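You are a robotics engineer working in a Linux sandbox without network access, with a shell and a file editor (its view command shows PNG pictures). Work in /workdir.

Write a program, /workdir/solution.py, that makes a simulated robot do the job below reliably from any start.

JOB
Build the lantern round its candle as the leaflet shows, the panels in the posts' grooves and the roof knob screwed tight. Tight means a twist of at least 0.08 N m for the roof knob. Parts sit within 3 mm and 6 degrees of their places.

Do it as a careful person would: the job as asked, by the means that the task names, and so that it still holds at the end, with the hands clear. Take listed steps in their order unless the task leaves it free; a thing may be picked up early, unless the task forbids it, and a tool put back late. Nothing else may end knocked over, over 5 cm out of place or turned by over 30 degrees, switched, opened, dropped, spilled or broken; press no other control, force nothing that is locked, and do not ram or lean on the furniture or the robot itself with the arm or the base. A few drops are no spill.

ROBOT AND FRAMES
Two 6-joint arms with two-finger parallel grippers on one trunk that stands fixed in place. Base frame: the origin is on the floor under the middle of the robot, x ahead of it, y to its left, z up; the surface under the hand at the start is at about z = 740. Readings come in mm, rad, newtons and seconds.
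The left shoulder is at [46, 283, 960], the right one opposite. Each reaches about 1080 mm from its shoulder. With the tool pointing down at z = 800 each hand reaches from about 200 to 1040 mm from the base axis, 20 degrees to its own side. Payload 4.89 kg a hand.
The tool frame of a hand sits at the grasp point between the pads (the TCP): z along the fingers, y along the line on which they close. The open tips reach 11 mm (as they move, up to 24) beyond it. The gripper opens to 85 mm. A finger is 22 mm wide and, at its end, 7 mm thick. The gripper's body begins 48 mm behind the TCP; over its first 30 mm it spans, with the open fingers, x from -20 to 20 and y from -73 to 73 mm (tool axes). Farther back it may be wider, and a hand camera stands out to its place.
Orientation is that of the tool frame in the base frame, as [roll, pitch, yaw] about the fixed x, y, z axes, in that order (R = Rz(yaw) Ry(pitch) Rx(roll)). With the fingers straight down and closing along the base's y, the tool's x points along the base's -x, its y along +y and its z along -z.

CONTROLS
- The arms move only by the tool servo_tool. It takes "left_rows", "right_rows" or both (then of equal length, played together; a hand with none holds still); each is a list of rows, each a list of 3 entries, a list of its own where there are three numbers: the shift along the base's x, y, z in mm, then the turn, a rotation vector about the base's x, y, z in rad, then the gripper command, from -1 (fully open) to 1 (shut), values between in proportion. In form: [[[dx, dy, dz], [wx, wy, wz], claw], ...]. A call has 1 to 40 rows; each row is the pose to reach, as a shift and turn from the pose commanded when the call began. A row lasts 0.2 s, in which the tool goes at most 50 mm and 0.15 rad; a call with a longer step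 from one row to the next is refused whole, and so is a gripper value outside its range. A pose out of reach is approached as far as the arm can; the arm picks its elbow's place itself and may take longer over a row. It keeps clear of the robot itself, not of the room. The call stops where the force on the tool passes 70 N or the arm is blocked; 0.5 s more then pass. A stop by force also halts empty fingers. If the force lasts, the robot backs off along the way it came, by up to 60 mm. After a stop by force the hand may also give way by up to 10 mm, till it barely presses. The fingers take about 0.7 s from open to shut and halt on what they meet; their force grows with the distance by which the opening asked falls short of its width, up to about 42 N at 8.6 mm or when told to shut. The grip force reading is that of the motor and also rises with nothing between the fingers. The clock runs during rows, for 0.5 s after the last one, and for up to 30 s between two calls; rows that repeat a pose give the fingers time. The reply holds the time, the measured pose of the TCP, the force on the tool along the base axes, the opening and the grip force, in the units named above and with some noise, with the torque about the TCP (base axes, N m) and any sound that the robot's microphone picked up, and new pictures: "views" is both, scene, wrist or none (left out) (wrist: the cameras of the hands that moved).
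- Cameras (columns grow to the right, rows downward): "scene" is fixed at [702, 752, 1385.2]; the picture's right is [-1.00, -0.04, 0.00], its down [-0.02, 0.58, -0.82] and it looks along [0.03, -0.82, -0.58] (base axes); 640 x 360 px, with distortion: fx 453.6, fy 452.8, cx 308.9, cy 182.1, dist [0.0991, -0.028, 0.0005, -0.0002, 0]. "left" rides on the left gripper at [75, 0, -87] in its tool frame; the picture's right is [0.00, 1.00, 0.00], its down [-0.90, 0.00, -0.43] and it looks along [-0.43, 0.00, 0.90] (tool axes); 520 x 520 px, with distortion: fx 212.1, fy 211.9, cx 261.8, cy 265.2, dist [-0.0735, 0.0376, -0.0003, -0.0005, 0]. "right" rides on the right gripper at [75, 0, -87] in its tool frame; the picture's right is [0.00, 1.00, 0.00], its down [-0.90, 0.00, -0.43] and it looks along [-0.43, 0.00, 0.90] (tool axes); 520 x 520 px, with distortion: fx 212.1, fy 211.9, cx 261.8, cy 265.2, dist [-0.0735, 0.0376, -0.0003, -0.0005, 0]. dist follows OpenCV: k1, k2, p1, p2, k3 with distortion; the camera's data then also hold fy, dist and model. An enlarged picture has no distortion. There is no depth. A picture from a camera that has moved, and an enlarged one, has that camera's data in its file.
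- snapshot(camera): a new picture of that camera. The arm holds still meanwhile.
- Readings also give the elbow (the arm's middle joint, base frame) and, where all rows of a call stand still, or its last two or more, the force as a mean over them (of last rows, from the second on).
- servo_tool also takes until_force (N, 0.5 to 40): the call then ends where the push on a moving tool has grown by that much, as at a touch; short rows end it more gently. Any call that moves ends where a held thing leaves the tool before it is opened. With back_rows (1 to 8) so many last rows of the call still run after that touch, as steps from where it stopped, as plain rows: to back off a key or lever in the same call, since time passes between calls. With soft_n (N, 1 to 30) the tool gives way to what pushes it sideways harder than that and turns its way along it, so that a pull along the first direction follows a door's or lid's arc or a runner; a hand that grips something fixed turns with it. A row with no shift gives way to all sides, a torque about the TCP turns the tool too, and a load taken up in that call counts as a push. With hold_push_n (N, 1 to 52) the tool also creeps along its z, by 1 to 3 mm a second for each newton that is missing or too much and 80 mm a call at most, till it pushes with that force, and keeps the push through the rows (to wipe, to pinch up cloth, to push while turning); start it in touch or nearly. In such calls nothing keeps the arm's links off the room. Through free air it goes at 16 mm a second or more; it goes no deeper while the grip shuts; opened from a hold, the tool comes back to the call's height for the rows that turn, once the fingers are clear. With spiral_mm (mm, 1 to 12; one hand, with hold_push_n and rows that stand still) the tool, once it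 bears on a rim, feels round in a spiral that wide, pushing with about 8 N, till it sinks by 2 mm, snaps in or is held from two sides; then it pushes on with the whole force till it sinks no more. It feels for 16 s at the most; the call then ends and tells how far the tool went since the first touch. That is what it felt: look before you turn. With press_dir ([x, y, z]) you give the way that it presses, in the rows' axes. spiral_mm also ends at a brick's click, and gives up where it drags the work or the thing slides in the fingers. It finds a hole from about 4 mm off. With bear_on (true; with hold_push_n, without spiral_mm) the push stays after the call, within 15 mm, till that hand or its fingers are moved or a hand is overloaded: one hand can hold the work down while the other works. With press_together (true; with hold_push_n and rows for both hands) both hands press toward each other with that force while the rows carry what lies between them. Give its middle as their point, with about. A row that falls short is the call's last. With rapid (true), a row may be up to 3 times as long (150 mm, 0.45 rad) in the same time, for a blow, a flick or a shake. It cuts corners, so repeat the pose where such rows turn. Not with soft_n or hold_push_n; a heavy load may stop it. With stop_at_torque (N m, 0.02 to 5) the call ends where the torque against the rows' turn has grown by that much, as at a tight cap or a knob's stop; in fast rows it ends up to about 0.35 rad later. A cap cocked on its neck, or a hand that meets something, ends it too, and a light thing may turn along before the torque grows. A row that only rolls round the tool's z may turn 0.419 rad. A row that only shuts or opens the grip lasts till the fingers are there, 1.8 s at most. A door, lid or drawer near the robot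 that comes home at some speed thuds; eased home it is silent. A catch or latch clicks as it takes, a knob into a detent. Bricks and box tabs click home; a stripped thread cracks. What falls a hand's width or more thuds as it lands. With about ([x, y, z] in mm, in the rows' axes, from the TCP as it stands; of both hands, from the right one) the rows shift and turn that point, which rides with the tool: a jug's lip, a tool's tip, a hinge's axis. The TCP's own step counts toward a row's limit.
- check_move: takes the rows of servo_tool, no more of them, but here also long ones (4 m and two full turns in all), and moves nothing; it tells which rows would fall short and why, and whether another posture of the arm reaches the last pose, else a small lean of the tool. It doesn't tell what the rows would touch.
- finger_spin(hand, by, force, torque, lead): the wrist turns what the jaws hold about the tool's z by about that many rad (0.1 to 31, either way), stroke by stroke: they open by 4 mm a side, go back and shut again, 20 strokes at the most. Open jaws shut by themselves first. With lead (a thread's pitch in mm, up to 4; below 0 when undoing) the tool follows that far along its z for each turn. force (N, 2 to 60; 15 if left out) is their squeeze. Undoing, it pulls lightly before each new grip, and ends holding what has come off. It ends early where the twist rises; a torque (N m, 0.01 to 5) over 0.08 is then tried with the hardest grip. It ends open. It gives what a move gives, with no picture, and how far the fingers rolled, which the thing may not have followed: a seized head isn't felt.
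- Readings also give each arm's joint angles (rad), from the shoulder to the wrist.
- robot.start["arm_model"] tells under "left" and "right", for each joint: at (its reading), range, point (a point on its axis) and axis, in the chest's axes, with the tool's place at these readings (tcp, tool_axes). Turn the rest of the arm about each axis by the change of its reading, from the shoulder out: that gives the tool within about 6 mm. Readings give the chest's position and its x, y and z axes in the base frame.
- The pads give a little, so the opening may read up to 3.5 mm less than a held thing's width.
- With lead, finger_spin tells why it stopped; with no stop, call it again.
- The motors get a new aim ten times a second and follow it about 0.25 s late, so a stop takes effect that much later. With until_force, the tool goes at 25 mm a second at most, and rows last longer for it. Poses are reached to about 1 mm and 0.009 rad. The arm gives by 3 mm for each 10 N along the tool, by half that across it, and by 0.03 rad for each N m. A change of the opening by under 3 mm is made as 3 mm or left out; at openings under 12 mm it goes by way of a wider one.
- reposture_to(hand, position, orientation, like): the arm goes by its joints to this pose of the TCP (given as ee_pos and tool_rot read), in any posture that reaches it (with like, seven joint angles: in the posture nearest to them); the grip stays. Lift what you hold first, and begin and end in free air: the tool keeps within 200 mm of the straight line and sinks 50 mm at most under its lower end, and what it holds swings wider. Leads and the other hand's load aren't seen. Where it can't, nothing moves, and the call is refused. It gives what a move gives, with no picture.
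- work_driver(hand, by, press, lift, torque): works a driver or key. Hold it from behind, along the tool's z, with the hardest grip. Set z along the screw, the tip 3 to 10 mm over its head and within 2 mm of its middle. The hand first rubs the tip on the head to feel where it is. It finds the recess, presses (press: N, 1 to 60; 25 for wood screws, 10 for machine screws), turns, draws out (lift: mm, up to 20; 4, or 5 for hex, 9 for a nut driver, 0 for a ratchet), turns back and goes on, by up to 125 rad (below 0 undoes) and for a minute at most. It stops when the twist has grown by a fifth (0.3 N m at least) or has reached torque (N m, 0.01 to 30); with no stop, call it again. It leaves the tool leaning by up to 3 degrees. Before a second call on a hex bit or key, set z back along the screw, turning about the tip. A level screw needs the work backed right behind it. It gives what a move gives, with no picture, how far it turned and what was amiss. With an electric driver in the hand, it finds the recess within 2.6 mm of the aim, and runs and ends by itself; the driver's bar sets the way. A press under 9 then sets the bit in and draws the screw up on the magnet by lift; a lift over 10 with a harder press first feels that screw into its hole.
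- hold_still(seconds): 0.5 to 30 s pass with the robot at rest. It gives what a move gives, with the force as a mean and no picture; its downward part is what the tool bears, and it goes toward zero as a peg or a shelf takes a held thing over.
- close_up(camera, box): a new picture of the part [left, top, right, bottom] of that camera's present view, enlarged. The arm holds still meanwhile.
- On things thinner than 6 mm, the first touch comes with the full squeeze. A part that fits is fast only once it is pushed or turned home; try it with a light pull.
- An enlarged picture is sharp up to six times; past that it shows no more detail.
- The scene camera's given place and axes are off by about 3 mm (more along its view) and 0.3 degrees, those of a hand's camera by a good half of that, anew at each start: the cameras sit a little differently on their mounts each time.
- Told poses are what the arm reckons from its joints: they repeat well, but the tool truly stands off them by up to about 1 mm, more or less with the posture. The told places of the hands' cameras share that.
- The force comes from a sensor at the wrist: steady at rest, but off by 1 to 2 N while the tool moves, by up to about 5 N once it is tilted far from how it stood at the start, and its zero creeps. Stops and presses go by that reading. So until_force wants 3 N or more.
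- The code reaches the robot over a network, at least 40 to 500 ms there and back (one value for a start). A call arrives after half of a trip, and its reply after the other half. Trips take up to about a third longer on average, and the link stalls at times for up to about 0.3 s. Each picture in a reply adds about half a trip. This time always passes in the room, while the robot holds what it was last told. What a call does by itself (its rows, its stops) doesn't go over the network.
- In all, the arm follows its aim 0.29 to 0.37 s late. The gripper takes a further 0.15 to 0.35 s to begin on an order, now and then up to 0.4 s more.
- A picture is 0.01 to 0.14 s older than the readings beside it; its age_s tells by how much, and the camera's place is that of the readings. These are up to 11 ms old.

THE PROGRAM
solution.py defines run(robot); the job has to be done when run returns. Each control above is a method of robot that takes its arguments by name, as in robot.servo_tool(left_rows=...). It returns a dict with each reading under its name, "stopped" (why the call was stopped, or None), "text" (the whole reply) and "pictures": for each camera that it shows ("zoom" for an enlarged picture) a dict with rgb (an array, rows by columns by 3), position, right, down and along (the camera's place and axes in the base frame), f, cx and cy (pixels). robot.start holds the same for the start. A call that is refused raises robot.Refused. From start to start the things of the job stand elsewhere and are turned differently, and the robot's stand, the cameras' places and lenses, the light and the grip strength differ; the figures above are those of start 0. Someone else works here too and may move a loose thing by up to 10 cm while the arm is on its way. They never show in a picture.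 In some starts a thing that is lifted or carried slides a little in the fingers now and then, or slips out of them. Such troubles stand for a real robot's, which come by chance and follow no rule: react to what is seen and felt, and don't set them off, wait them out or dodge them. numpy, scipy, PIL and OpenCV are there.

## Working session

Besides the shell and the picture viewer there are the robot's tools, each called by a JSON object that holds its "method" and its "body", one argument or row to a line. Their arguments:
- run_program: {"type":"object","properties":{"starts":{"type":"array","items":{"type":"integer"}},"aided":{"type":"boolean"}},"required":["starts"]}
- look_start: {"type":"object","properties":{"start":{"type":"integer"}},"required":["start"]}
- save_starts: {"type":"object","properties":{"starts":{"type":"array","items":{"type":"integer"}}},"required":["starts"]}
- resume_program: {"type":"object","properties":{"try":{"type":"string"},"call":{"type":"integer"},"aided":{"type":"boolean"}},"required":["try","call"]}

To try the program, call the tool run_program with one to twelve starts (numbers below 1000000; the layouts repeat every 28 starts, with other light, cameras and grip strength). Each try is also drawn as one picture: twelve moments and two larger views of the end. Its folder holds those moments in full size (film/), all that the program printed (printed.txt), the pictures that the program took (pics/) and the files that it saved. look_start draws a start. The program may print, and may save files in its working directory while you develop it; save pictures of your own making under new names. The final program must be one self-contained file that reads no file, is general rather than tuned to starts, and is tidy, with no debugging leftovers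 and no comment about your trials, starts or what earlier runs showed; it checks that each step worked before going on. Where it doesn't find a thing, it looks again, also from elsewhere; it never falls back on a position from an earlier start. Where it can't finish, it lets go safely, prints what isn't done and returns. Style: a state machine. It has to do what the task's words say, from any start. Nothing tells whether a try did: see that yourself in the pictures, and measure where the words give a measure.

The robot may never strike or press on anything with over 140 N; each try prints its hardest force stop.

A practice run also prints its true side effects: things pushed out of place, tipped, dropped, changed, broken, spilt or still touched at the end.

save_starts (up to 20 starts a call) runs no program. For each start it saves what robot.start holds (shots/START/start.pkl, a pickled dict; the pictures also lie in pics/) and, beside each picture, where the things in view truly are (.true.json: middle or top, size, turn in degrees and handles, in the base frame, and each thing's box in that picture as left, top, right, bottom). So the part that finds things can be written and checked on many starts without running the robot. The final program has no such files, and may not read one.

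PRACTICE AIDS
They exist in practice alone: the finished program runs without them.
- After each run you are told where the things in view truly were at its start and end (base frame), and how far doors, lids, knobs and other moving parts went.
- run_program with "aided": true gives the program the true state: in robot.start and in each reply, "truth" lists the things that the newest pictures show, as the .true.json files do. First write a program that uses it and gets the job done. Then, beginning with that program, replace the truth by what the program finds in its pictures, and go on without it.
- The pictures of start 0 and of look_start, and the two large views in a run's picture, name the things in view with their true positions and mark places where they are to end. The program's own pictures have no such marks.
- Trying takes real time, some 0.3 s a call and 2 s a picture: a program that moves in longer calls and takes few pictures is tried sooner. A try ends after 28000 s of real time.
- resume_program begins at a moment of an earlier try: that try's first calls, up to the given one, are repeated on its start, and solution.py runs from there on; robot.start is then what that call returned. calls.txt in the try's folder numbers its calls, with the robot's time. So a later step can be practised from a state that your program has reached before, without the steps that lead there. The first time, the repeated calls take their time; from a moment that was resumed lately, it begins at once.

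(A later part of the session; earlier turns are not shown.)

View /workdir/pics/m1.png

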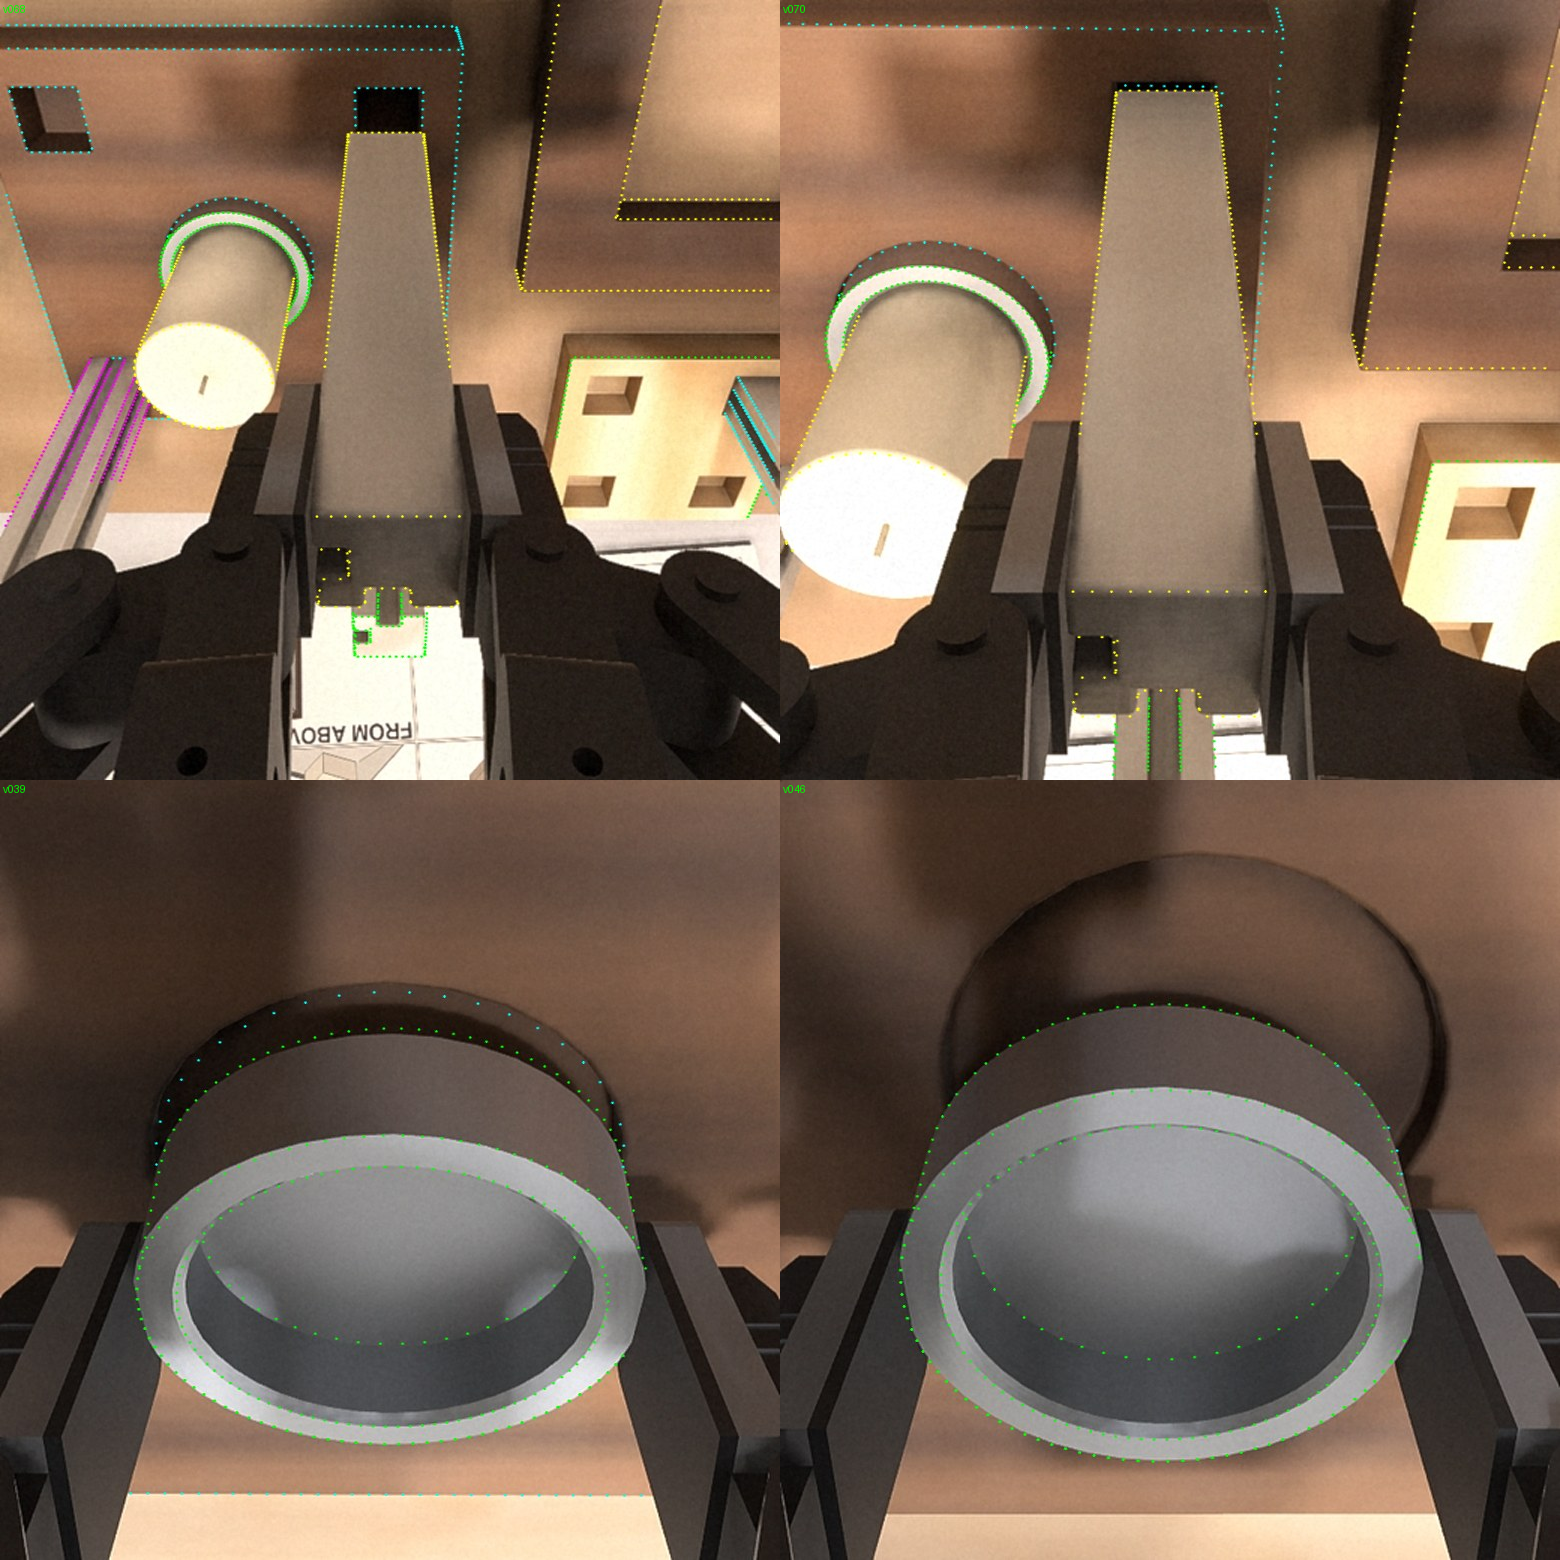

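```bash
cd /workdir; wc -l src/*.py; cat src/a_head.py src/b_shapes.py src/c_kit.py
```

```text
  116 src/a_head.py
  134 src/b_shapes.py
  166 src/c_kit.py
  229 src/d_vision.py
  138 src/e_arm.py
  122 src/f_ways.py
  348 src/g_bench.py
  358 src/h_build.py
 1611 total
"""Builds the lantern kit round its candle, as its leaflet shows.

The parts are found and measured by fitting their edges to the hand cameras' pictures. A state
machine takes them one by one, lines each up over its seat and lowers it by touch.
"""

import collections
import contextlib
import dataclasses
import functools
import itertools
import math

import cv2
import numpy as np
from scipy.optimize import least_squares, linear_sum_assignment
from scipy.sparse.csgraph import dijkstra
from scipy.spatial import ConvexHull
from scipy.spatial.transform import Rotation


class Trouble(Exception):
    """A step did not go as it should."""


class NoWay(Trouble):
    """A hand cannot get where it is to go; nothing has moved."""


# ---------------------------------------------------------------------------------------------
# Poses are 4 x 4 matrices in the base frame; lengths are in mm, angles in rad.
# ---------------------------------------------------------------------------------------------

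X, Y, Z = np.eye(3)
DEG = math.pi / 180
QUARTER = math.pi / 2


def vec(*values):
    return np.array(values, float)


def length(v):
    return np.linalg.norm(v, axis=-1)


def unit(v):
    return v / length(v)[..., None]


def pose(at=(0, 0, 0), turn=(0, 0, 0)):
    matrix = np.eye(4)
    matrix[:3, :3] = Rotation.from_rotvec(turn).as_matrix()
    matrix[:3, 3] = at
    return matrix


def inverse(matrix):
    return np.linalg.inv(matrix)


def place_of(matrix):
    return matrix[..., :3, 3].copy()


def turn_between(start, end):
    return Rotation.from_matrix(end[..., :3, :3] @ np.swapaxes(start[..., :3, :3], -1, -2)).as_rotvec()


def carry(matrix, points):
    return np.asarray(points, float) @ matrix[:3, :3].T + matrix[:3, 3]


def shifted(matrix, shift):
    moved = matrix.copy()
    moved[..., :3, 3] += shift
    return moved


def turned(matrix, turn, about):
    return pose(about, turn) @ pose(-np.asarray(about, float)) @ matrix


def tipped(matrix, turn):
    return turned(matrix, turn, place_of(matrix))


def between(start, end, shares):
    """Poses on the straight way from one pose to another."""
    poses = np.tile(start, (len(shares), 1, 1))
    poses[:, :3, :3] = Rotation.from_rotvec(np.outer(shares, turn_between(start, end))).as_matrix() @ start[:3, :3]
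    return shifted(poses, np.outer(shares, place_of(end) - place_of(start)))


def yaw_of(matrix):
    return math.atan2(matrix[1, 0] - matrix[0, 1], matrix[0, 0] + matrix[1, 1])


def tilt_of(matrix):
    return math.acos(np.clip(matrix[2, 2], -1, 1))


def wrap(angle, period=2 * math.pi):
    return (angle + period / 2) % period - period / 2


def planar_fit(points, targets):
    """The level shift and turn that brings points nearest to their targets."""
    a, b = ((p - p.mean(axis=0)) @ (1, 1j, 0) for p in (points, targets))
    return shifted(turned(np.eye(4), np.angle((b * a.conj()).sum()) * Z, points.mean(axis=0)),
                   (targets - points).mean(axis=0) * (1, 1, 0))


def tool_pose(at, yaw=0.0, lean=0.0):
    """Fingers down; the yaw turns them, the lean tips them away from the camera."""
    return pose(at, yaw * Z) @ pose(turn=(math.pi - lean) * Y)


# ---------------------------------------------------------------------------------------------
# Shapes
# ---------------------------------------------------------------------------------------------

def rectangle(half_x, half_y, z):
    return vec((half_x, half_y, z), (-half_x, half_y, z), (-half_x, -half_y, z), (half_x, -half_y, z))


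def square(half, z, x=0.0, y=0.0):
    return rectangle(half, half, z) + (x, y, 0)


def circle(radius, z, corners=48):
    angles = np.arange(corners) * 2 * math.pi / corners
    return np.c_[radius * np.cos(angles), radius * np.sin(angles), np.full(corners, float(z))]


def box(low, high):
    return vec(*itertools.product(*zip(low, high)))


def lathe(*profile):
    """The corners of a round solid, from its (radius, z) pairs."""
    return np.vstack([circle(radius, z) for radius, z in profile])


def loop(corners):
    return list(zip(corners, np.roll(corners, -1, axis=0)))


def cage(lower, upper):
    return loop(lower) + loop(upper) + list(zip(lower, upper))


def sample(segments, spacing):
    """Points along the segments, each with its segment's direction."""
    points, tangents = [np.zeros((0, 3))], [np.zeros((0, 3))]
    for a, b in segments:
        count = max(1, round(length(b - a) / spacing))
        points.append(a + (np.arange(count)[:, None] + 0.5) / count * (b - a))
        tangents.append(np.tile(unit(b - a), (count, 1)))
    return np.vstack(points), np.vstack(tangents)


class Shape:
    """A thing as a camera sees it: sharp edges, round outlines and the convex solids that hide them."""

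    def __init__(self, solids=(), edges=(), spacing=3.0, rounds=(), hollow=False):
        self.solids, self.edges, self.spacing, self.rounds = list(solids), list(edges), spacing, list(rounds)
        hulls = self.solids + [corners[::3] for corners in self.rounds if not hollow]
        self.planes = [np.unique(ConvexHull(corners).equations.round(6), axis=0) for corners in hulls]
        self.corners = np.vstack(hulls)
        self.low, self.high = self.corners.min(axis=0), self.corners.max(axis=0)
        self.middle = (self.low + self.high) / 2
        self.points, self.tangents = sample(self.edges, spacing)
        skin = np.r_[self.corners, self.points]
        self.skin = skin[np.unique(skin // 12, axis=0, return_index=True)[1]]

    def outline(self, eye):
        """Edge points and directions for an eye given in the shape's own frame."""
        segments = []
        for corners in self.rounds:
            seen = Rotation.align_vectors([Z], [corners.mean(axis=0) - eye])[0].apply(corners - eye)
            segments += loop(corners[ConvexHull(seen[:, :2] / seen[:, 2:]).vertices])
        points, tangents = sample(segments, self.spacing)
        return np.r_[self.points, points], np.r_[self.tangents, tangents]

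    def hides(self, eye, points, skin=0.4):
        """Which sight lines from the eye to the points pass through the shape (all in its frame)."""
        hidden = np.zeros(len(points), bool)
        for planes in self.planes:
            start = planes[:, :3] @ eye + planes[:, 3] + skin
            slope = (points - eye) @ planes[:, :3].T
            slope[np.abs(slope) < 1e-9] = 1e-9
            crossing = -start / slope
            enter = np.where(slope < 0, crossing, 0).max(axis=1)
            leave = np.where(slope > 0, crossing, 1).min(axis=1)
            hidden |= np.maximum(enter, 0) < np.minimum(leave, 1)
        return hidden

    def gap(self, points, radii, enough):
        """How far balls (in the shape's frame) stay off it at the least; below zero they cut into it."""
        gaps = length(np.maximum(np.maximum(self.low - points, points - self.high), 0))
        near = gaps - radii < enough
        depths = np.min([(points[near] @ p[:, :3].T + p[:, 3]).max(axis=1) for p in self.planes], axis=0)
        gaps[near] = np.where(gaps[near] > 0, np.maximum(gaps[near], depths), depths)
        return gaps - radii


def merged(items):
    """One shape from several, each given with its pose."""
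    def gathered(name):
        return [carry(where, piece) for shape, where in items for piece in getattr(shape, name)]

    return Shape(gathered("solids"), gathered("edges"), 3.0, gathered("rounds"))


def in_sight(eye, points, blockers):
    seen = np.ones(len(points), bool)
    for shape, where in blockers:
        back = inverse(where)
        seen[seen] = ~shape.hides(carry(back, eye), carry(back, points[seen]), -0.3)
    return seen


def fingertip(width):
    """How far the fingertips reach beyond the TCP at this opening."""
    return math.sqrt(57.2 ** 2 - (width / 2 - 5.7) ** 2) - 32.9


@functools.lru_cache
def gripper_shape(width):
    """What the gripper hides from its camera, in the tool frame."""
    tip, half = fingertip(width), max(width, 0.0) / 2
    solids = [box((-25, -45, -130), (25, 45, -62))]
    for side in (vec(1, -1, 1), vec(1, 1, 1)):
        solids.append(side * box((-11, half, tip - 38), (11, half + 8, tip)))
        solids.append(side * box((-8, half, tip - 38), (8, half + 15, tip - 6)))
        solids.append(side * np.r_[box((-14, half, tip - 48), (14, half + 27, tip - 35)),
                                   box((-20, 5, -80), (20, 55 + half * 0.45, -55))])
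    return Shape(solids)


def gripper_balls(width):
    """Balls (x, y, z, radius) that stand for the fingers, the body, the camera and the flange."""
    tip, half = fingertip(width), max(width, 0.0) / 2
    finger = [(x, half + 4, tip - z, 4) for x in (-7, 0, 7) for z in (4, 11, 18, 26, 34)]
    finger += [(x, half + 11, tip - z, 4) for x in (-4, 4) for z in (11, 19, 27, 35)]
    finger += [(0, half + 14, tip - 48, 14), (0, 42 + half / 3, -72, 19), (0, 22, -70, 22)]
    body = [(0, 0, -70, 22), (0, 0, -105, 42), (0, 0, -150, 46), (0, 0, -195, 46), (0, 0, -242, 48),
            (-50, 0, -105, 30), (48, 0, -108, 16), (80, 0, -98, 29)]
    return np.r_[vec(*finger), vec(*finger) * (1, -1, 1, 1), vec(*body)]


# ---------------------------------------------------------------------------------------------
# The kit. Each part's origin is the middle of its foot, with z up.
# ---------------------------------------------------------------------------------------------

BENCH_TOP = 740.0
BOARD_TOP = BENCH_TOP + 9
PITCH = 58.0           # from the lantern's axis to a post's or a panel's middle
ROUND = 18             # a round part counts as one with so many equal sides


def quarters(matrix):
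    return [pose(turn=k * QUARTER * Z) @ matrix for k in range(4)]


def base_shape():
    edges = cage(square(82, 1.2), square(82, 30)) + loop(circle(28.8, 30))
    for x, y, _ in square(PITCH, 0):
        edges += loop(square(11.5, 30, x, y))
    return Shape([box((-82, -82, 0), (82, 82, 30))], edges)


def post_shape():
    """A square bar with grooves in its faces +x and +y."""
    section = vec((-11, -11, 0), (11, -11, 0), (11, -3.6, 0), (6, -3.6, 0), (6, 3.6, 0), (11, 3.6, 0),
                  (11, 11, 0), (3.6, 11, 0), (3.6, 6, 0), (-3.6, 6, 0), (-3.6, 11, 0), (-11, 11, 0))
    solids = [box((-11, -11, 0), (6, 6, 140)), box((-11, -11, 0), (11, -3.6, 140)),
              box((-11, -11, 0), (-3.6, 11, 140)), box((3.6, 3.6, 0), (11, 11, 140))]
    return Shape(solids, cage(section, section + 140 * Z), 2.0)


def panel_shape():
    """A frame in the x-z plane, with two diagonal bars."""
    solids = [box((-51.5, -3, 0), (-37.5, 3, 115)), box((37.5, -3, 0), (51.5, 3, 115)),
              box((-51.5, -3, 0), (51.5, 3, 14)), box((-51.5, -3, 101), (51.5, 3, 115))]
    for side in (-1, 1):
        ends = (side * 41, 10), (-side * 41, 105)
        solids.append(vec(*[(x + dx, y, z) for x, z in ends for dx in (-5, 5) for y in (-2.5, 2.5)]))
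    edges = cage(rectangle(51.5, 3, 0), rectangle(51.5, 3, 115))
    for y in (-3, 3):
        edges += [(vec(x, y, 24), vec(x, y, 91)) for x in (-37.5, 37.5)]
        edges += [(vec(-28, y, z), vec(28, y, z)) for z in (14, 101)]
    for x, z in (51.5, 0), (51.5, 115), (37.5, 115):      # held, it is seen edge on: its short edges tell the most
        edges += [(vec(side * x, y - 0.2, z), vec(side * x, y + 0.2, z)) for side in (-1, 1) for y in (-1, -0.4, 0.4, 1)]
    return Shape(solids, edges)


def frame_shape():
    rails = [carry(where, box((44.3, -78, 0), (78, 78, 18))) for where in quarters(pose())]
    return Shape(rails, cage(square(78, 0), square(78, 18)) + cage(square(44.3, 1), square(44.3, 18)))


def roof_shape():
    """A plug for the frame's opening, a hipped roof, a block and the knob's stud."""
    solids = [box((-43, -43, 0), (43, 43, 8)), np.r_[square(75, 8), square(74, 12), square(22, 43.2)],
              box((-19, -19, 43), (19, 19, 61.2))]
    edges = cage(square(74, 12), square(22, 43.2)) + loop(square(75, 8)) + cage(square(19, 43.2), square(19, 61.2))
    return Shape(solids, edges, rounds=[lathe((2.8, 62), (2.8, 85.5))])


def dish_shape():
    rings = [loop(circle(radius, z, 12)) for radius in (23.4, 28) for z in (0, 17)]
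    solids = [np.vstack(wall) for wall in zip(*rings)] + [lathe((26, 0), (26, 5.5))[::4]]
    edges = loop(circle(28, 17)) + loop(circle(23.75, 17)) + loop(circle(22.6, 5.5))
    return Shape(solids, edges, 2.0, [lathe((26.8, 0), (28, 1.3), (28, 17))], hollow=True)


def candle_shape():
    wick = box((-1, -1, 70), (1, 1, 77))
    return Shape([wick], loop(circle(21.6, 69.6)), 2.0, [lathe((21.4, 0), (21.9, 0.6), (21.9, 69), (21, 70))])


def dome_shape():
    edges = loop(circle(27.05, 8.4)) + loop(circle(4.55, 14, 16))
    return Shape([], edges, 2.0, [lathe((26, 0), (27.05, 1), (27.05, 8.4), (11, 14))])


def knob_shape():
    return Shape(spacing=1.5, rounds=[lathe((9.6, 0), (13.5, 6), (14, 13), (13.55, 18), (9.3, 23), (4, 26))])


def plate(half_x, half_y, low, high, spacing=3.0):
    return Shape([box((-half_x, -half_y, low), (half_x, half_y, high))], loop(rectangle(half_x, half_y, high)), spacing)


class Kind:
    """A sort of thing: its shape, how many turns about z leave it the same, and how it is gripped.

    A hold is the point that the fingertips reach down to, with the yaw of the fingers; the
    leans, in degrees, stand in the order in which they are liked. A rack has slots for other things.
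    """

    def __init__(self, name, shape, sides, count=1, width=0.0, holds=(), leans=(), slots=()):
        self.name, self.shape, self.sides, self.count, self.width, self.slots = name, shape, sides, count, width, slots
        self.opening = width + 17
        tips = holds[0][0][2] if holds else 0.0
        self.grasp = shape.corners[length(shape.corners[:, :2]) > 8, 2].max() - tips    # how far the pads cover it
        self.rise = shape.high[2] - tips + 12                               # till the fingers are clear of it
        self.lift = 28.0 if count > 1 else 14.0                             # till it is clear of its rack or the board
        self.turns = np.array([pose(turn=k * 2 * math.pi / sides * Z) for k in range(sides)])
        grips, dislikes = [], []
        for (at, yaw), (rank, lean) in itertools.product(holds, enumerate(leans)):
            sine = math.sin(lean * DEG)
            ends = pose(at, yaw * Z) @ tool_pose((12 * sine, 0, 11 * abs(sine)), 0, lean * DEG)
            grips.append(self.turns @ ends @ pose(-fingertip(width) * Z))
            dislikes.append((4 + 300 / self.grasp ** 1.2) * rank + abs(at[0]))
        self.grips, self.dislikes = np.array(grips), np.array(dislikes)     # tool poses, by hold and by turn


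LEANS = (0, 10, -10, 20, -20, 30, -30, 38, -38, 45)
FORWARD_LEANS = (10, 0, 20, -10, 30, -20, 38, -30, 45, -38)
BASE = Kind("base", base_shape(), 4)
DISH = Kind("dish", dish_shape(), ROUND, 1, 56, [((0, 0, 7), 0)], LEANS)
CANDLE = Kind("candle", candle_shape(), ROUND, 1, 44, [((0, 0, 37), 0)], FORWARD_LEANS)
POST = Kind("post", post_shape(), 1, 4, 22, [((0, 0, 108), k * QUARTER) for k in range(4)], FORWARD_LEANS)
PANEL = Kind("panel", panel_shape(), 2, 4, 6, [((x, 0, 89), 0) for x in (0, -22, 22)], LEANS)
FRAME = Kind("top frame", frame_shape(), 4, 1, 33.7, [((0, y, 2.5), 0) for y in (-61.15, 61.15)], FORWARD_LEANS[:6])
ROOF = Kind("roof", roof_shape(), 4, 1, 38, [((0, 0, 45.5), 0)], FORWARD_LEANS[:6])
DOME = Kind("dome", dome_shape(), ROUND, 1, 53, [((0, 0, 2), 0)], LEANS[:5])
KNOB = Kind("knob", knob_shape(), ROUND, 1, 27.5, [((0, 0, 2.5), 0)], LEANS[:1])
BOARD = Kind("work board", plate(175, 450, -9, 0, 8.0), 2)
POST_RACK = Kind("post rack", plate(55, 55, 0, 20), 4, slots=[(POST, at) for at in quarters(pose((33, 33, 4)))])
PANEL_RACK = Kind("panel rack", plate(95, 62, 0, 20), 2,
                  slots=[(PANEL, pose((x, 0, 4), QUARTER * Z)) for x in (-75, -25, 25, 75)])
POST_TOP = Shape(POST.shape.solids, [edge for edge in POST.shape.edges if min(edge[0][2], edge[1][2]) > 0], 1.0)
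PLAIN_POST = Shape([box((-11, -11, 0), (11, 11, 140))], cage(square(11, 0), square(11, 140)))
RACKS = {POST: POST_RACK, PANEL: PANEL_RACK}
KIT = BASE, FRAME, PANEL_RACK, POST_RACK, ROOF, PANEL, POST, CANDLE, DOME, DISH, KNOB


class Thing:
    def __init__(self, kind, where):
        self.kind, self.shape, self.where = kind, kind.shape, where

    @property
    def corners(self):
        return carry(self.where, self.shape.corners)


class Seat:
    """A part's place, in the base's frame, with the marks on the things that bear it.

    The part goes in from depth mm above that place, and is then screwed on by thread mm more.
    """

    def __init__(self, kind, where, depth=0.0, marks=(), thread=0.0):
        self.kind, self.where, self.depth, self.marks, self.thread = kind, where, depth, marks, thread
        self.thing = None


def leaflet():
    """The seats, step by step."""
    base = Seat(BASE, pose())
    dish = Seat(DISH, pose(24 * Z), 6, [(base, circle(29, 30, 8))])
    candle = Seat(CANDLE, pose(29.5 * Z), 11.5, [(dish, circle(23.75, 41, 8))])
    posts = [Seat(POST, where, 18, [(base, carry(where, square(11.5, 18)))])
             for where in quarters(pose((-PITCH, -PITCH, 12)))]
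    panels = [Seat(PANEL, where, 122, [(posts[k], carry(where, [(-52, 0, 122)])),
                                       (posts[(k + 1) % 4], carry(where, [(52, 0, 122)]))])
              for k, where in enumerate(quarters(pose((0, -PITCH, 30))))]
    frame = Seat(FRAME, pose(146 * Z), 6, [(post, carry(post.where, [140 * Z])) for post in posts])
    roof = Seat(ROOF, pose(156 * Z), 8, [(frame, square(44.3, 164))])
    dome = Seat(DOME, pose(218 * Z), 24, [(roof, vec(242 * Z))])
    knob = Seat(KNOB, pose(238 * Z), 3.6, [(roof, vec(242 * Z))], 6)
    return [[base], [dish], [candle], posts, panels, [frame], [roof], [dome], [knob]]
```

```bash
cd /workdir; cat src/d_vision.py
```

```text
# ---------------------------------------------------------------------------------------------
# Seeing: shapes are fitted to the edges in the hand cameras' pictures.
# ---------------------------------------------------------------------------------------------

def camera_pose(picture):
    told = np.eye(4)
    told[:3, :3] = Rotation.from_matrix(np.c_[picture["right"], picture["down"], picture["along"]]).as_matrix()
    told[:3, 3] = picture["position"]
    return told


def lookup(image, pixels):
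    """The image's values at these pixels (any shape ending in 2)."""
    flat = pixels.reshape(-1, 2).astype(np.float32)
    padded = np.resize(flat, (-(-len(flat) // 512), 512, 2))
    values = cv2.remap(image, padded, None, cv2.INTER_LINEAR, borderMode=cv2.BORDER_REPLICATE)
    return values.reshape(padded.shape[0] * 512, -1)[:len(flat)].reshape(pixels.shape[:-1] + (-1,))


def edge_field(image, blur):
    """Each pixel's edge as strength * (cos, sin) of twice its normal's angle; soft shadows count little."""
    def tensor(sigma):
        smooth = cv2.GaussianBlur(image, (0, 0), sigma)
        dx, dy = (cv2.Sobel(smooth, cv2.CV_32F, *order) / 8 for order in ((1, 0), (0, 1)))
        return (dx * dx).sum(axis=2), (dy * dy).sum(axis=2), (dx * dy).sum(axis=2)

    xx, yy, xy = tensor(0.9)
    wide = tensor(2.7)
    sharp = np.maximum(np.sqrt(xx + yy) - np.sqrt(wide[0] + wide[1]) - 0.3, 0)
    field = np.dstack([xx - yy, 2 * xy]) * (sharp / (sharp + 2.0) / (xx + yy + 1e-6))[..., None]
    return cv2.GaussianBlur(field, (0, 0), blur) * max(1.0, math.hypot(blur, 1.2) / 1.2) if blur > 0.3 else field


class View:
    """An enlarged (hence undistorted) picture, its camera and the things that may stand in the way."""

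    def __init__(self, picture, tool, mount, blockers):
        self.rgb = np.asarray(picture["rgb"], np.float32)
        self.image = cv2.GaussianBlur(16 * np.sqrt(self.rgb + 8), (0, 0), 0.7)
        self.f, self.centre = picture["f"], vec(picture["cx"], picture["cy"])
        self.tool, self.camera, self.blockers = tool, tool @ mount, blockers

    def project(self, points):
        local = carry(inverse(self.camera), points)
        depth = np.maximum(local[..., 2], 1.0)
        return self.centre + self.f * local[..., :2] / depth[..., None], depth

    def inside(self, pixels, border=3):
        return ((pixels > border) & (pixels < vec(*self.rgb.shape[1::-1]) - 1 - border)).all(axis=-1)

    def sees(self, points, others=()):
        seen = self.inside(self.project(points)[0])
        seen[seen] = in_sight(place_of(self.camera), points[seen], self.blockers + list(others))
        return seen

    def trace(self, shape, where, others=()):
        """The visible edge points of a shape: their places, pixels, picture normals and mm per pixel."""
        eye = carry(inverse(where), place_of(self.camera))
        points, tangents = shape.outline(eye)
        free = ~shape.hides(eye, points)
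        points, tangents = carry(where, points[free]), tangents[free] @ where[:3, :3].T
        pixels, depth = self.project(points)
        along = self.project(points + tangents)[0] - pixels
        keep = self.sees(points, others) & (length(along) * depth / self.f > 0.12)
        return points[keep], pixels[keep], unit(along[keep, ::-1] * (-1, 1)), depth[keep] / self.f

    def slopes(self, points, normals):
        """How many pixels edge points move along their normals for a mm along each base axis."""
        pixels = self.project(points)[0]
        return np.stack([((self.project(points + 0.1 * axis)[0] - pixels) * normals).sum(axis=1) * 10
                         for axis in (X, Y, Z)], axis=1)

    def peaks(self, pixels, normals, reach, count=4):
        """The strongest edges along each normal: their offsets in pixels and strengths from 0 to 1."""
        steps = np.arange(-reach - 2, reach + 3)
        across = normals[:, ::-1] * (-1, 1)
        grid = pixels[:, None] + steps[:, None] * normals[:, None]
        profile = sum(lookup(self.image, grid + k * across[:, None]) for k in (-2, -0.7, 0.7, 2)) / 4
        slope = length(profile[:, 2:] - profile[:, :-2]) / 2
        left, middle, right = slope[:, :-2], slope[:, 1:-1], slope[:, 2:]
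        offsets = steps[2:-2] + 0.5 * (left - right) / np.minimum(left - 2 * middle + right, -1e-6)
        nearby = cv2.dilate(slope.astype(np.float32), np.ones((1, 7), np.uint8))[:, 1:-1]
        strength = np.where((middle > left) & (middle >= right) & (middle > 0.4 * nearby), middle, 0)
        best = np.argsort(-strength, axis=1)[:, :count]
        strength = np.maximum(np.take_along_axis(strength, best, axis=1) - 1.0, 0)
        return np.clip(np.take_along_axis(offsets, best, axis=1), -reach, reach), strength / (strength + 2.5)


def nudged(where, twist, pivot):
    return shifted(turned(where, twist[3:], pivot), twist[:3])


def match(views, shape, where, others, reach, pivot):
    """Edge candidates for a shape: how each point moves with a twist about the pivot, offsets, strengths."""
    rows, offsets, strengths, grains = [np.zeros((0, 6))], [np.zeros((0, 4))], [np.zeros((0, 4))], [np.zeros(0)]
    for view in views:
        points, pixels, normals, grain = view.trace(shape, where, others)
        if len(points):
            found, strength = view.peaks(pixels, normals, int(np.clip(reach / np.median(grain), 4, 60)))
            slopes = view.slopes(points, normals) * grain[:, None]
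            rows.append(np.c_[slopes, np.cross(points - pivot, slopes)])
            offsets.append(found * grain[:, None])
            strengths.append(strength)
            grains.append(grain)
    return np.vstack(rows), np.vstack(offsets), np.vstack(strengths), np.concatenate(grains)


def importance(rows):
    """Weights for edge points, given how they move with a twist: one counts more if it tells what no other does."""
    rows = rows * (1, 1, 1, 0.02, 0.02, 0.02)
    leverage = (rows * np.linalg.solve(rows.T @ rows + 0.3 * np.eye(6), rows.T).T).sum(axis=1)
    return 0.4 / max(len(rows), 1) + 0.6 * leverage / max(leverage.sum(), 1e-9)


def support(views, shape, where, others=()):
    """The share of a shape's visible edges that the pictures bear out."""
    rows, offsets, strengths, grain = match(views, shape, where, others, 1.0, carry(where, shape.middle))
    near = np.abs(offsets) < np.maximum(1.3 * grain, 0.35)[:, None]
    return importance(rows) @ np.minimum((strengths * near).max(axis=1, initial=0) * 3, 1)


def refine(views, shape, guess, freedom, others=(), reach=2.0, pivot=None, start=None):
    """Fits a pose to the edges near it. The freedom's columns are the twists expected of the guess."""
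    pivot = carry(guess, shape.middle) if pivot is None else pivot
    amount = np.zeros(freedom.shape[1]) if start is None else start.copy()
    for window in (reach, reach / 2, reach / 4, 0.0):
        rows, offsets, strengths, grain = match(views, shape, nudged(guess, freedom @ amount, pivot), others,
                                                1.5 * window + 0.8, pivot + (freedom @ amount)[:3])
        rows, step = rows @ freedom, np.zeros_like(amount)
        for width in window * vec(0.7, 0.6, 0.5, 0.4, 0.35):
            sigma = np.maximum(width, np.maximum(0.8 * grain, 0.15))
            weights = strengths * np.exp(-0.5 * ((offsets - (rows @ step)[:, None]) / sigma[:, None]) ** 2)
            weights *= (shape.spacing / 8 / np.maximum(0.5 * grain, 0.15) ** 2 / (weights.sum(axis=1) + 0.15))[:, None]
            normal = rows.T @ (weights.sum(axis=1)[:, None] * rows) + np.eye(len(amount))
            step = np.linalg.solve(normal, rows.T @ (weights * offsets).sum(axis=1) - amount)
        amount += step
    return nudged(guess, freedom @ amount, pivot)


def freedoms(shift=(0, 0, 0), turn=(0, 0, 0), axes=np.eye(3)):
    """Expected errors along and about three axes (the columns of axes), as twists."""
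    columns = [np.r_[axis * size, 0, 0, 0] for axis, size in zip(axes.T, shift) if size]
    columns += [np.r_[0, 0, 0, axis * size] for axis, size in zip(axes.T, turn) if size]
    return np.array(columns).T


def locate(views, shape, guess, freedom, others=(), pivot=None):
    """Searches up to twice the freedom around a guess; gives the best pose and its support."""
    pivot = carry(guess, shape.middle) if pivot is None else pivot
    traces = [(view,) + view.trace(shape, guess, others) for view in views]
    traces = [trace for trace in traces if len(trace[1]) > 5]
    if not traces:
        return guess, 0.0
    points = np.vstack([trace[1] for trace in traces])
    travel = vec(*[np.sqrt(((twist[:3] + np.cross(twist[3:], points - pivot)) ** 2).sum(axis=1).mean())
                   for twist in freedom.T])
    stride = 0.7
    while np.prod(2 * np.floor(2 * travel / stride) + 1) > 4000:
        stride *= 1.1
    amounts = vec(*itertools.product(*[np.arange(-(2 * t // stride), 2 * t // stride + 1) * stride / max(t, 1e-9)
                                       for t in travel]))
    twists = amounts @ freedom.T
    turns = Rotation.from_rotvec(twists[:, 3:]).as_matrix()
    scores = -0.004 * (amounts ** 2).sum(axis=1)
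    for view, points, _, normals, grain in traces:
        slopes = view.slopes(points, normals) * grain[:, None]
        weights = importance(np.c_[slopes, np.cross(points - pivot, slopes)])
        pick = np.searchsorted(weights.cumsum(), np.linspace(0.002, 0.998, 150) * weights.sum())
        pixels = view.project((points[pick] - pivot) @ turns.transpose(0, 2, 1) + pivot + twists[:, None, :3])[0]
        field = lookup(edge_field(view.image, 0.4 * stride / np.median(grain)), pixels)
        nx, ny = normals[pick].T
        agreement = (field[..., 0] * (nx * nx - ny * ny) + field[..., 1] * 2 * nx * ny) * view.inside(pixels)
        scores += np.clip(agreement, -0.2, 0.8).mean(axis=1) / len(traces)
    best = guess, -1.0
    for _ in range(3):
        top = np.argmax(scores)
        if scores[top] > -np.inf:
            found = refine(views, shape, guess, freedom, others, max(1.2, stride), pivot, amounts[top])
            best = max(best, (found, support(views, shape, found, others)), key=lambda fit: fit[1])
            scores[length((amounts - amounts[top]) * travel) < 1.8 * stride] = -np.inf
    return best


def fit(views, shape, guess, choices, others, pivot):
    """Tries searches from the narrowest on: each is a handicap, a drop from the guess and a freedom.

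    A wider one has to be better by its handicap.
    """
    best, bar = (guess, 0.0), -1.0
    for handicap, drop, freedom in choices:
        if bar + handicap < 1:
            where, share = locate(views, shape, shifted(guess, -drop * Z), freedom, others, pivot - drop * Z)
            if share - handicap > bar:
                best, bar = (where, share), share - handicap
    return best


def scan(view, shape, stance, turn, cell=2.0):
    """Poses of a shape in one stance, anywhere in a picture, the likeliest first."""
    eyes = carry(inverse(stance), place_of(stance) + circle(100, 500, 4))
    points, tangents = shape.outline(eyes.mean(axis=0))
    keep = np.all([~shape.hides(eye, points) for eye in eyes], axis=0) & (np.abs(tangents @ stance[2, :3]) < 0.1)
    points, tangents = points[keep] @ stance[:3, :3].T, tangents[keep] @ stance[:3, :3].T
    xs, ys = (place_of(view.camera)[k] + np.arange(-half, half, cell / 2) for k, half in ((0, 400), (1, 560)))
    floor = np.dstack([*np.meshgrid(xs, ys, indexing="ij"), np.full((len(xs), len(ys)), stance[2, 3])])
    levels, fields = points[:, 2].round(), {}
    for level in np.unique(levels):
        if (levels == level).mean() > 0.08:
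            field = edge_field(lookup(view.image, view.project(floor + level * Z)[0]), 1.6)[::2, ::2]
            coarse = floor[::8, ::8] + level * Z
            seen = cv2.erode(view.sees(coarse.reshape(-1, 3)).reshape(coarse.shape[:2]).astype(np.float32), None)
            fields[level] = field * cv2.resize(seen, field.shape[1::-1])[..., None]
    radius = length(points[:, :2]).max()
    half = int(radius / cell) + 2
    best, yaws = np.zeros((len(xs) // 2, len(ys) // 2), np.float32), 0.0
    for yaw in np.linspace(-turn / 2, turn / 2, math.ceil(turn * radius / 3.5) + 1):
        cells = (carry(pose(turn=yaw * Z), points)[:, :2] / cell).round().astype(int) + half
        phase = (tangents @ (1, 1j, 0) * np.exp(1j * yaw)) ** 2
        score = 0.0
        for (level, field), (channel, weight) in itertools.product(fields.items(), enumerate((phase.real, -phase.imag))):
            kernel = np.zeros((2 * half + 1,) * 2, np.float32)
            np.add.at(kernel, tuple(cells[levels == level].T), weight[levels == level] / len(points))
            score += cv2.filter2D(field[..., channel], -1, kernel, borderType=cv2.BORDER_CONSTANT)
        best, yaws = np.maximum(best, score), np.where(score > best, yaw, yaws)
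    peaks = np.argwhere((best == cv2.dilate(best, np.ones((7, 7), np.uint8))) & (best > 0.35 * best.max()))
    return [pose(floor[2 * i, 2 * j], yaws[i, j] * Z) @ shifted(stance, -place_of(stance))
            for i, j in sorted(peaks, key=lambda peak: -best[tuple(peak)])]
```

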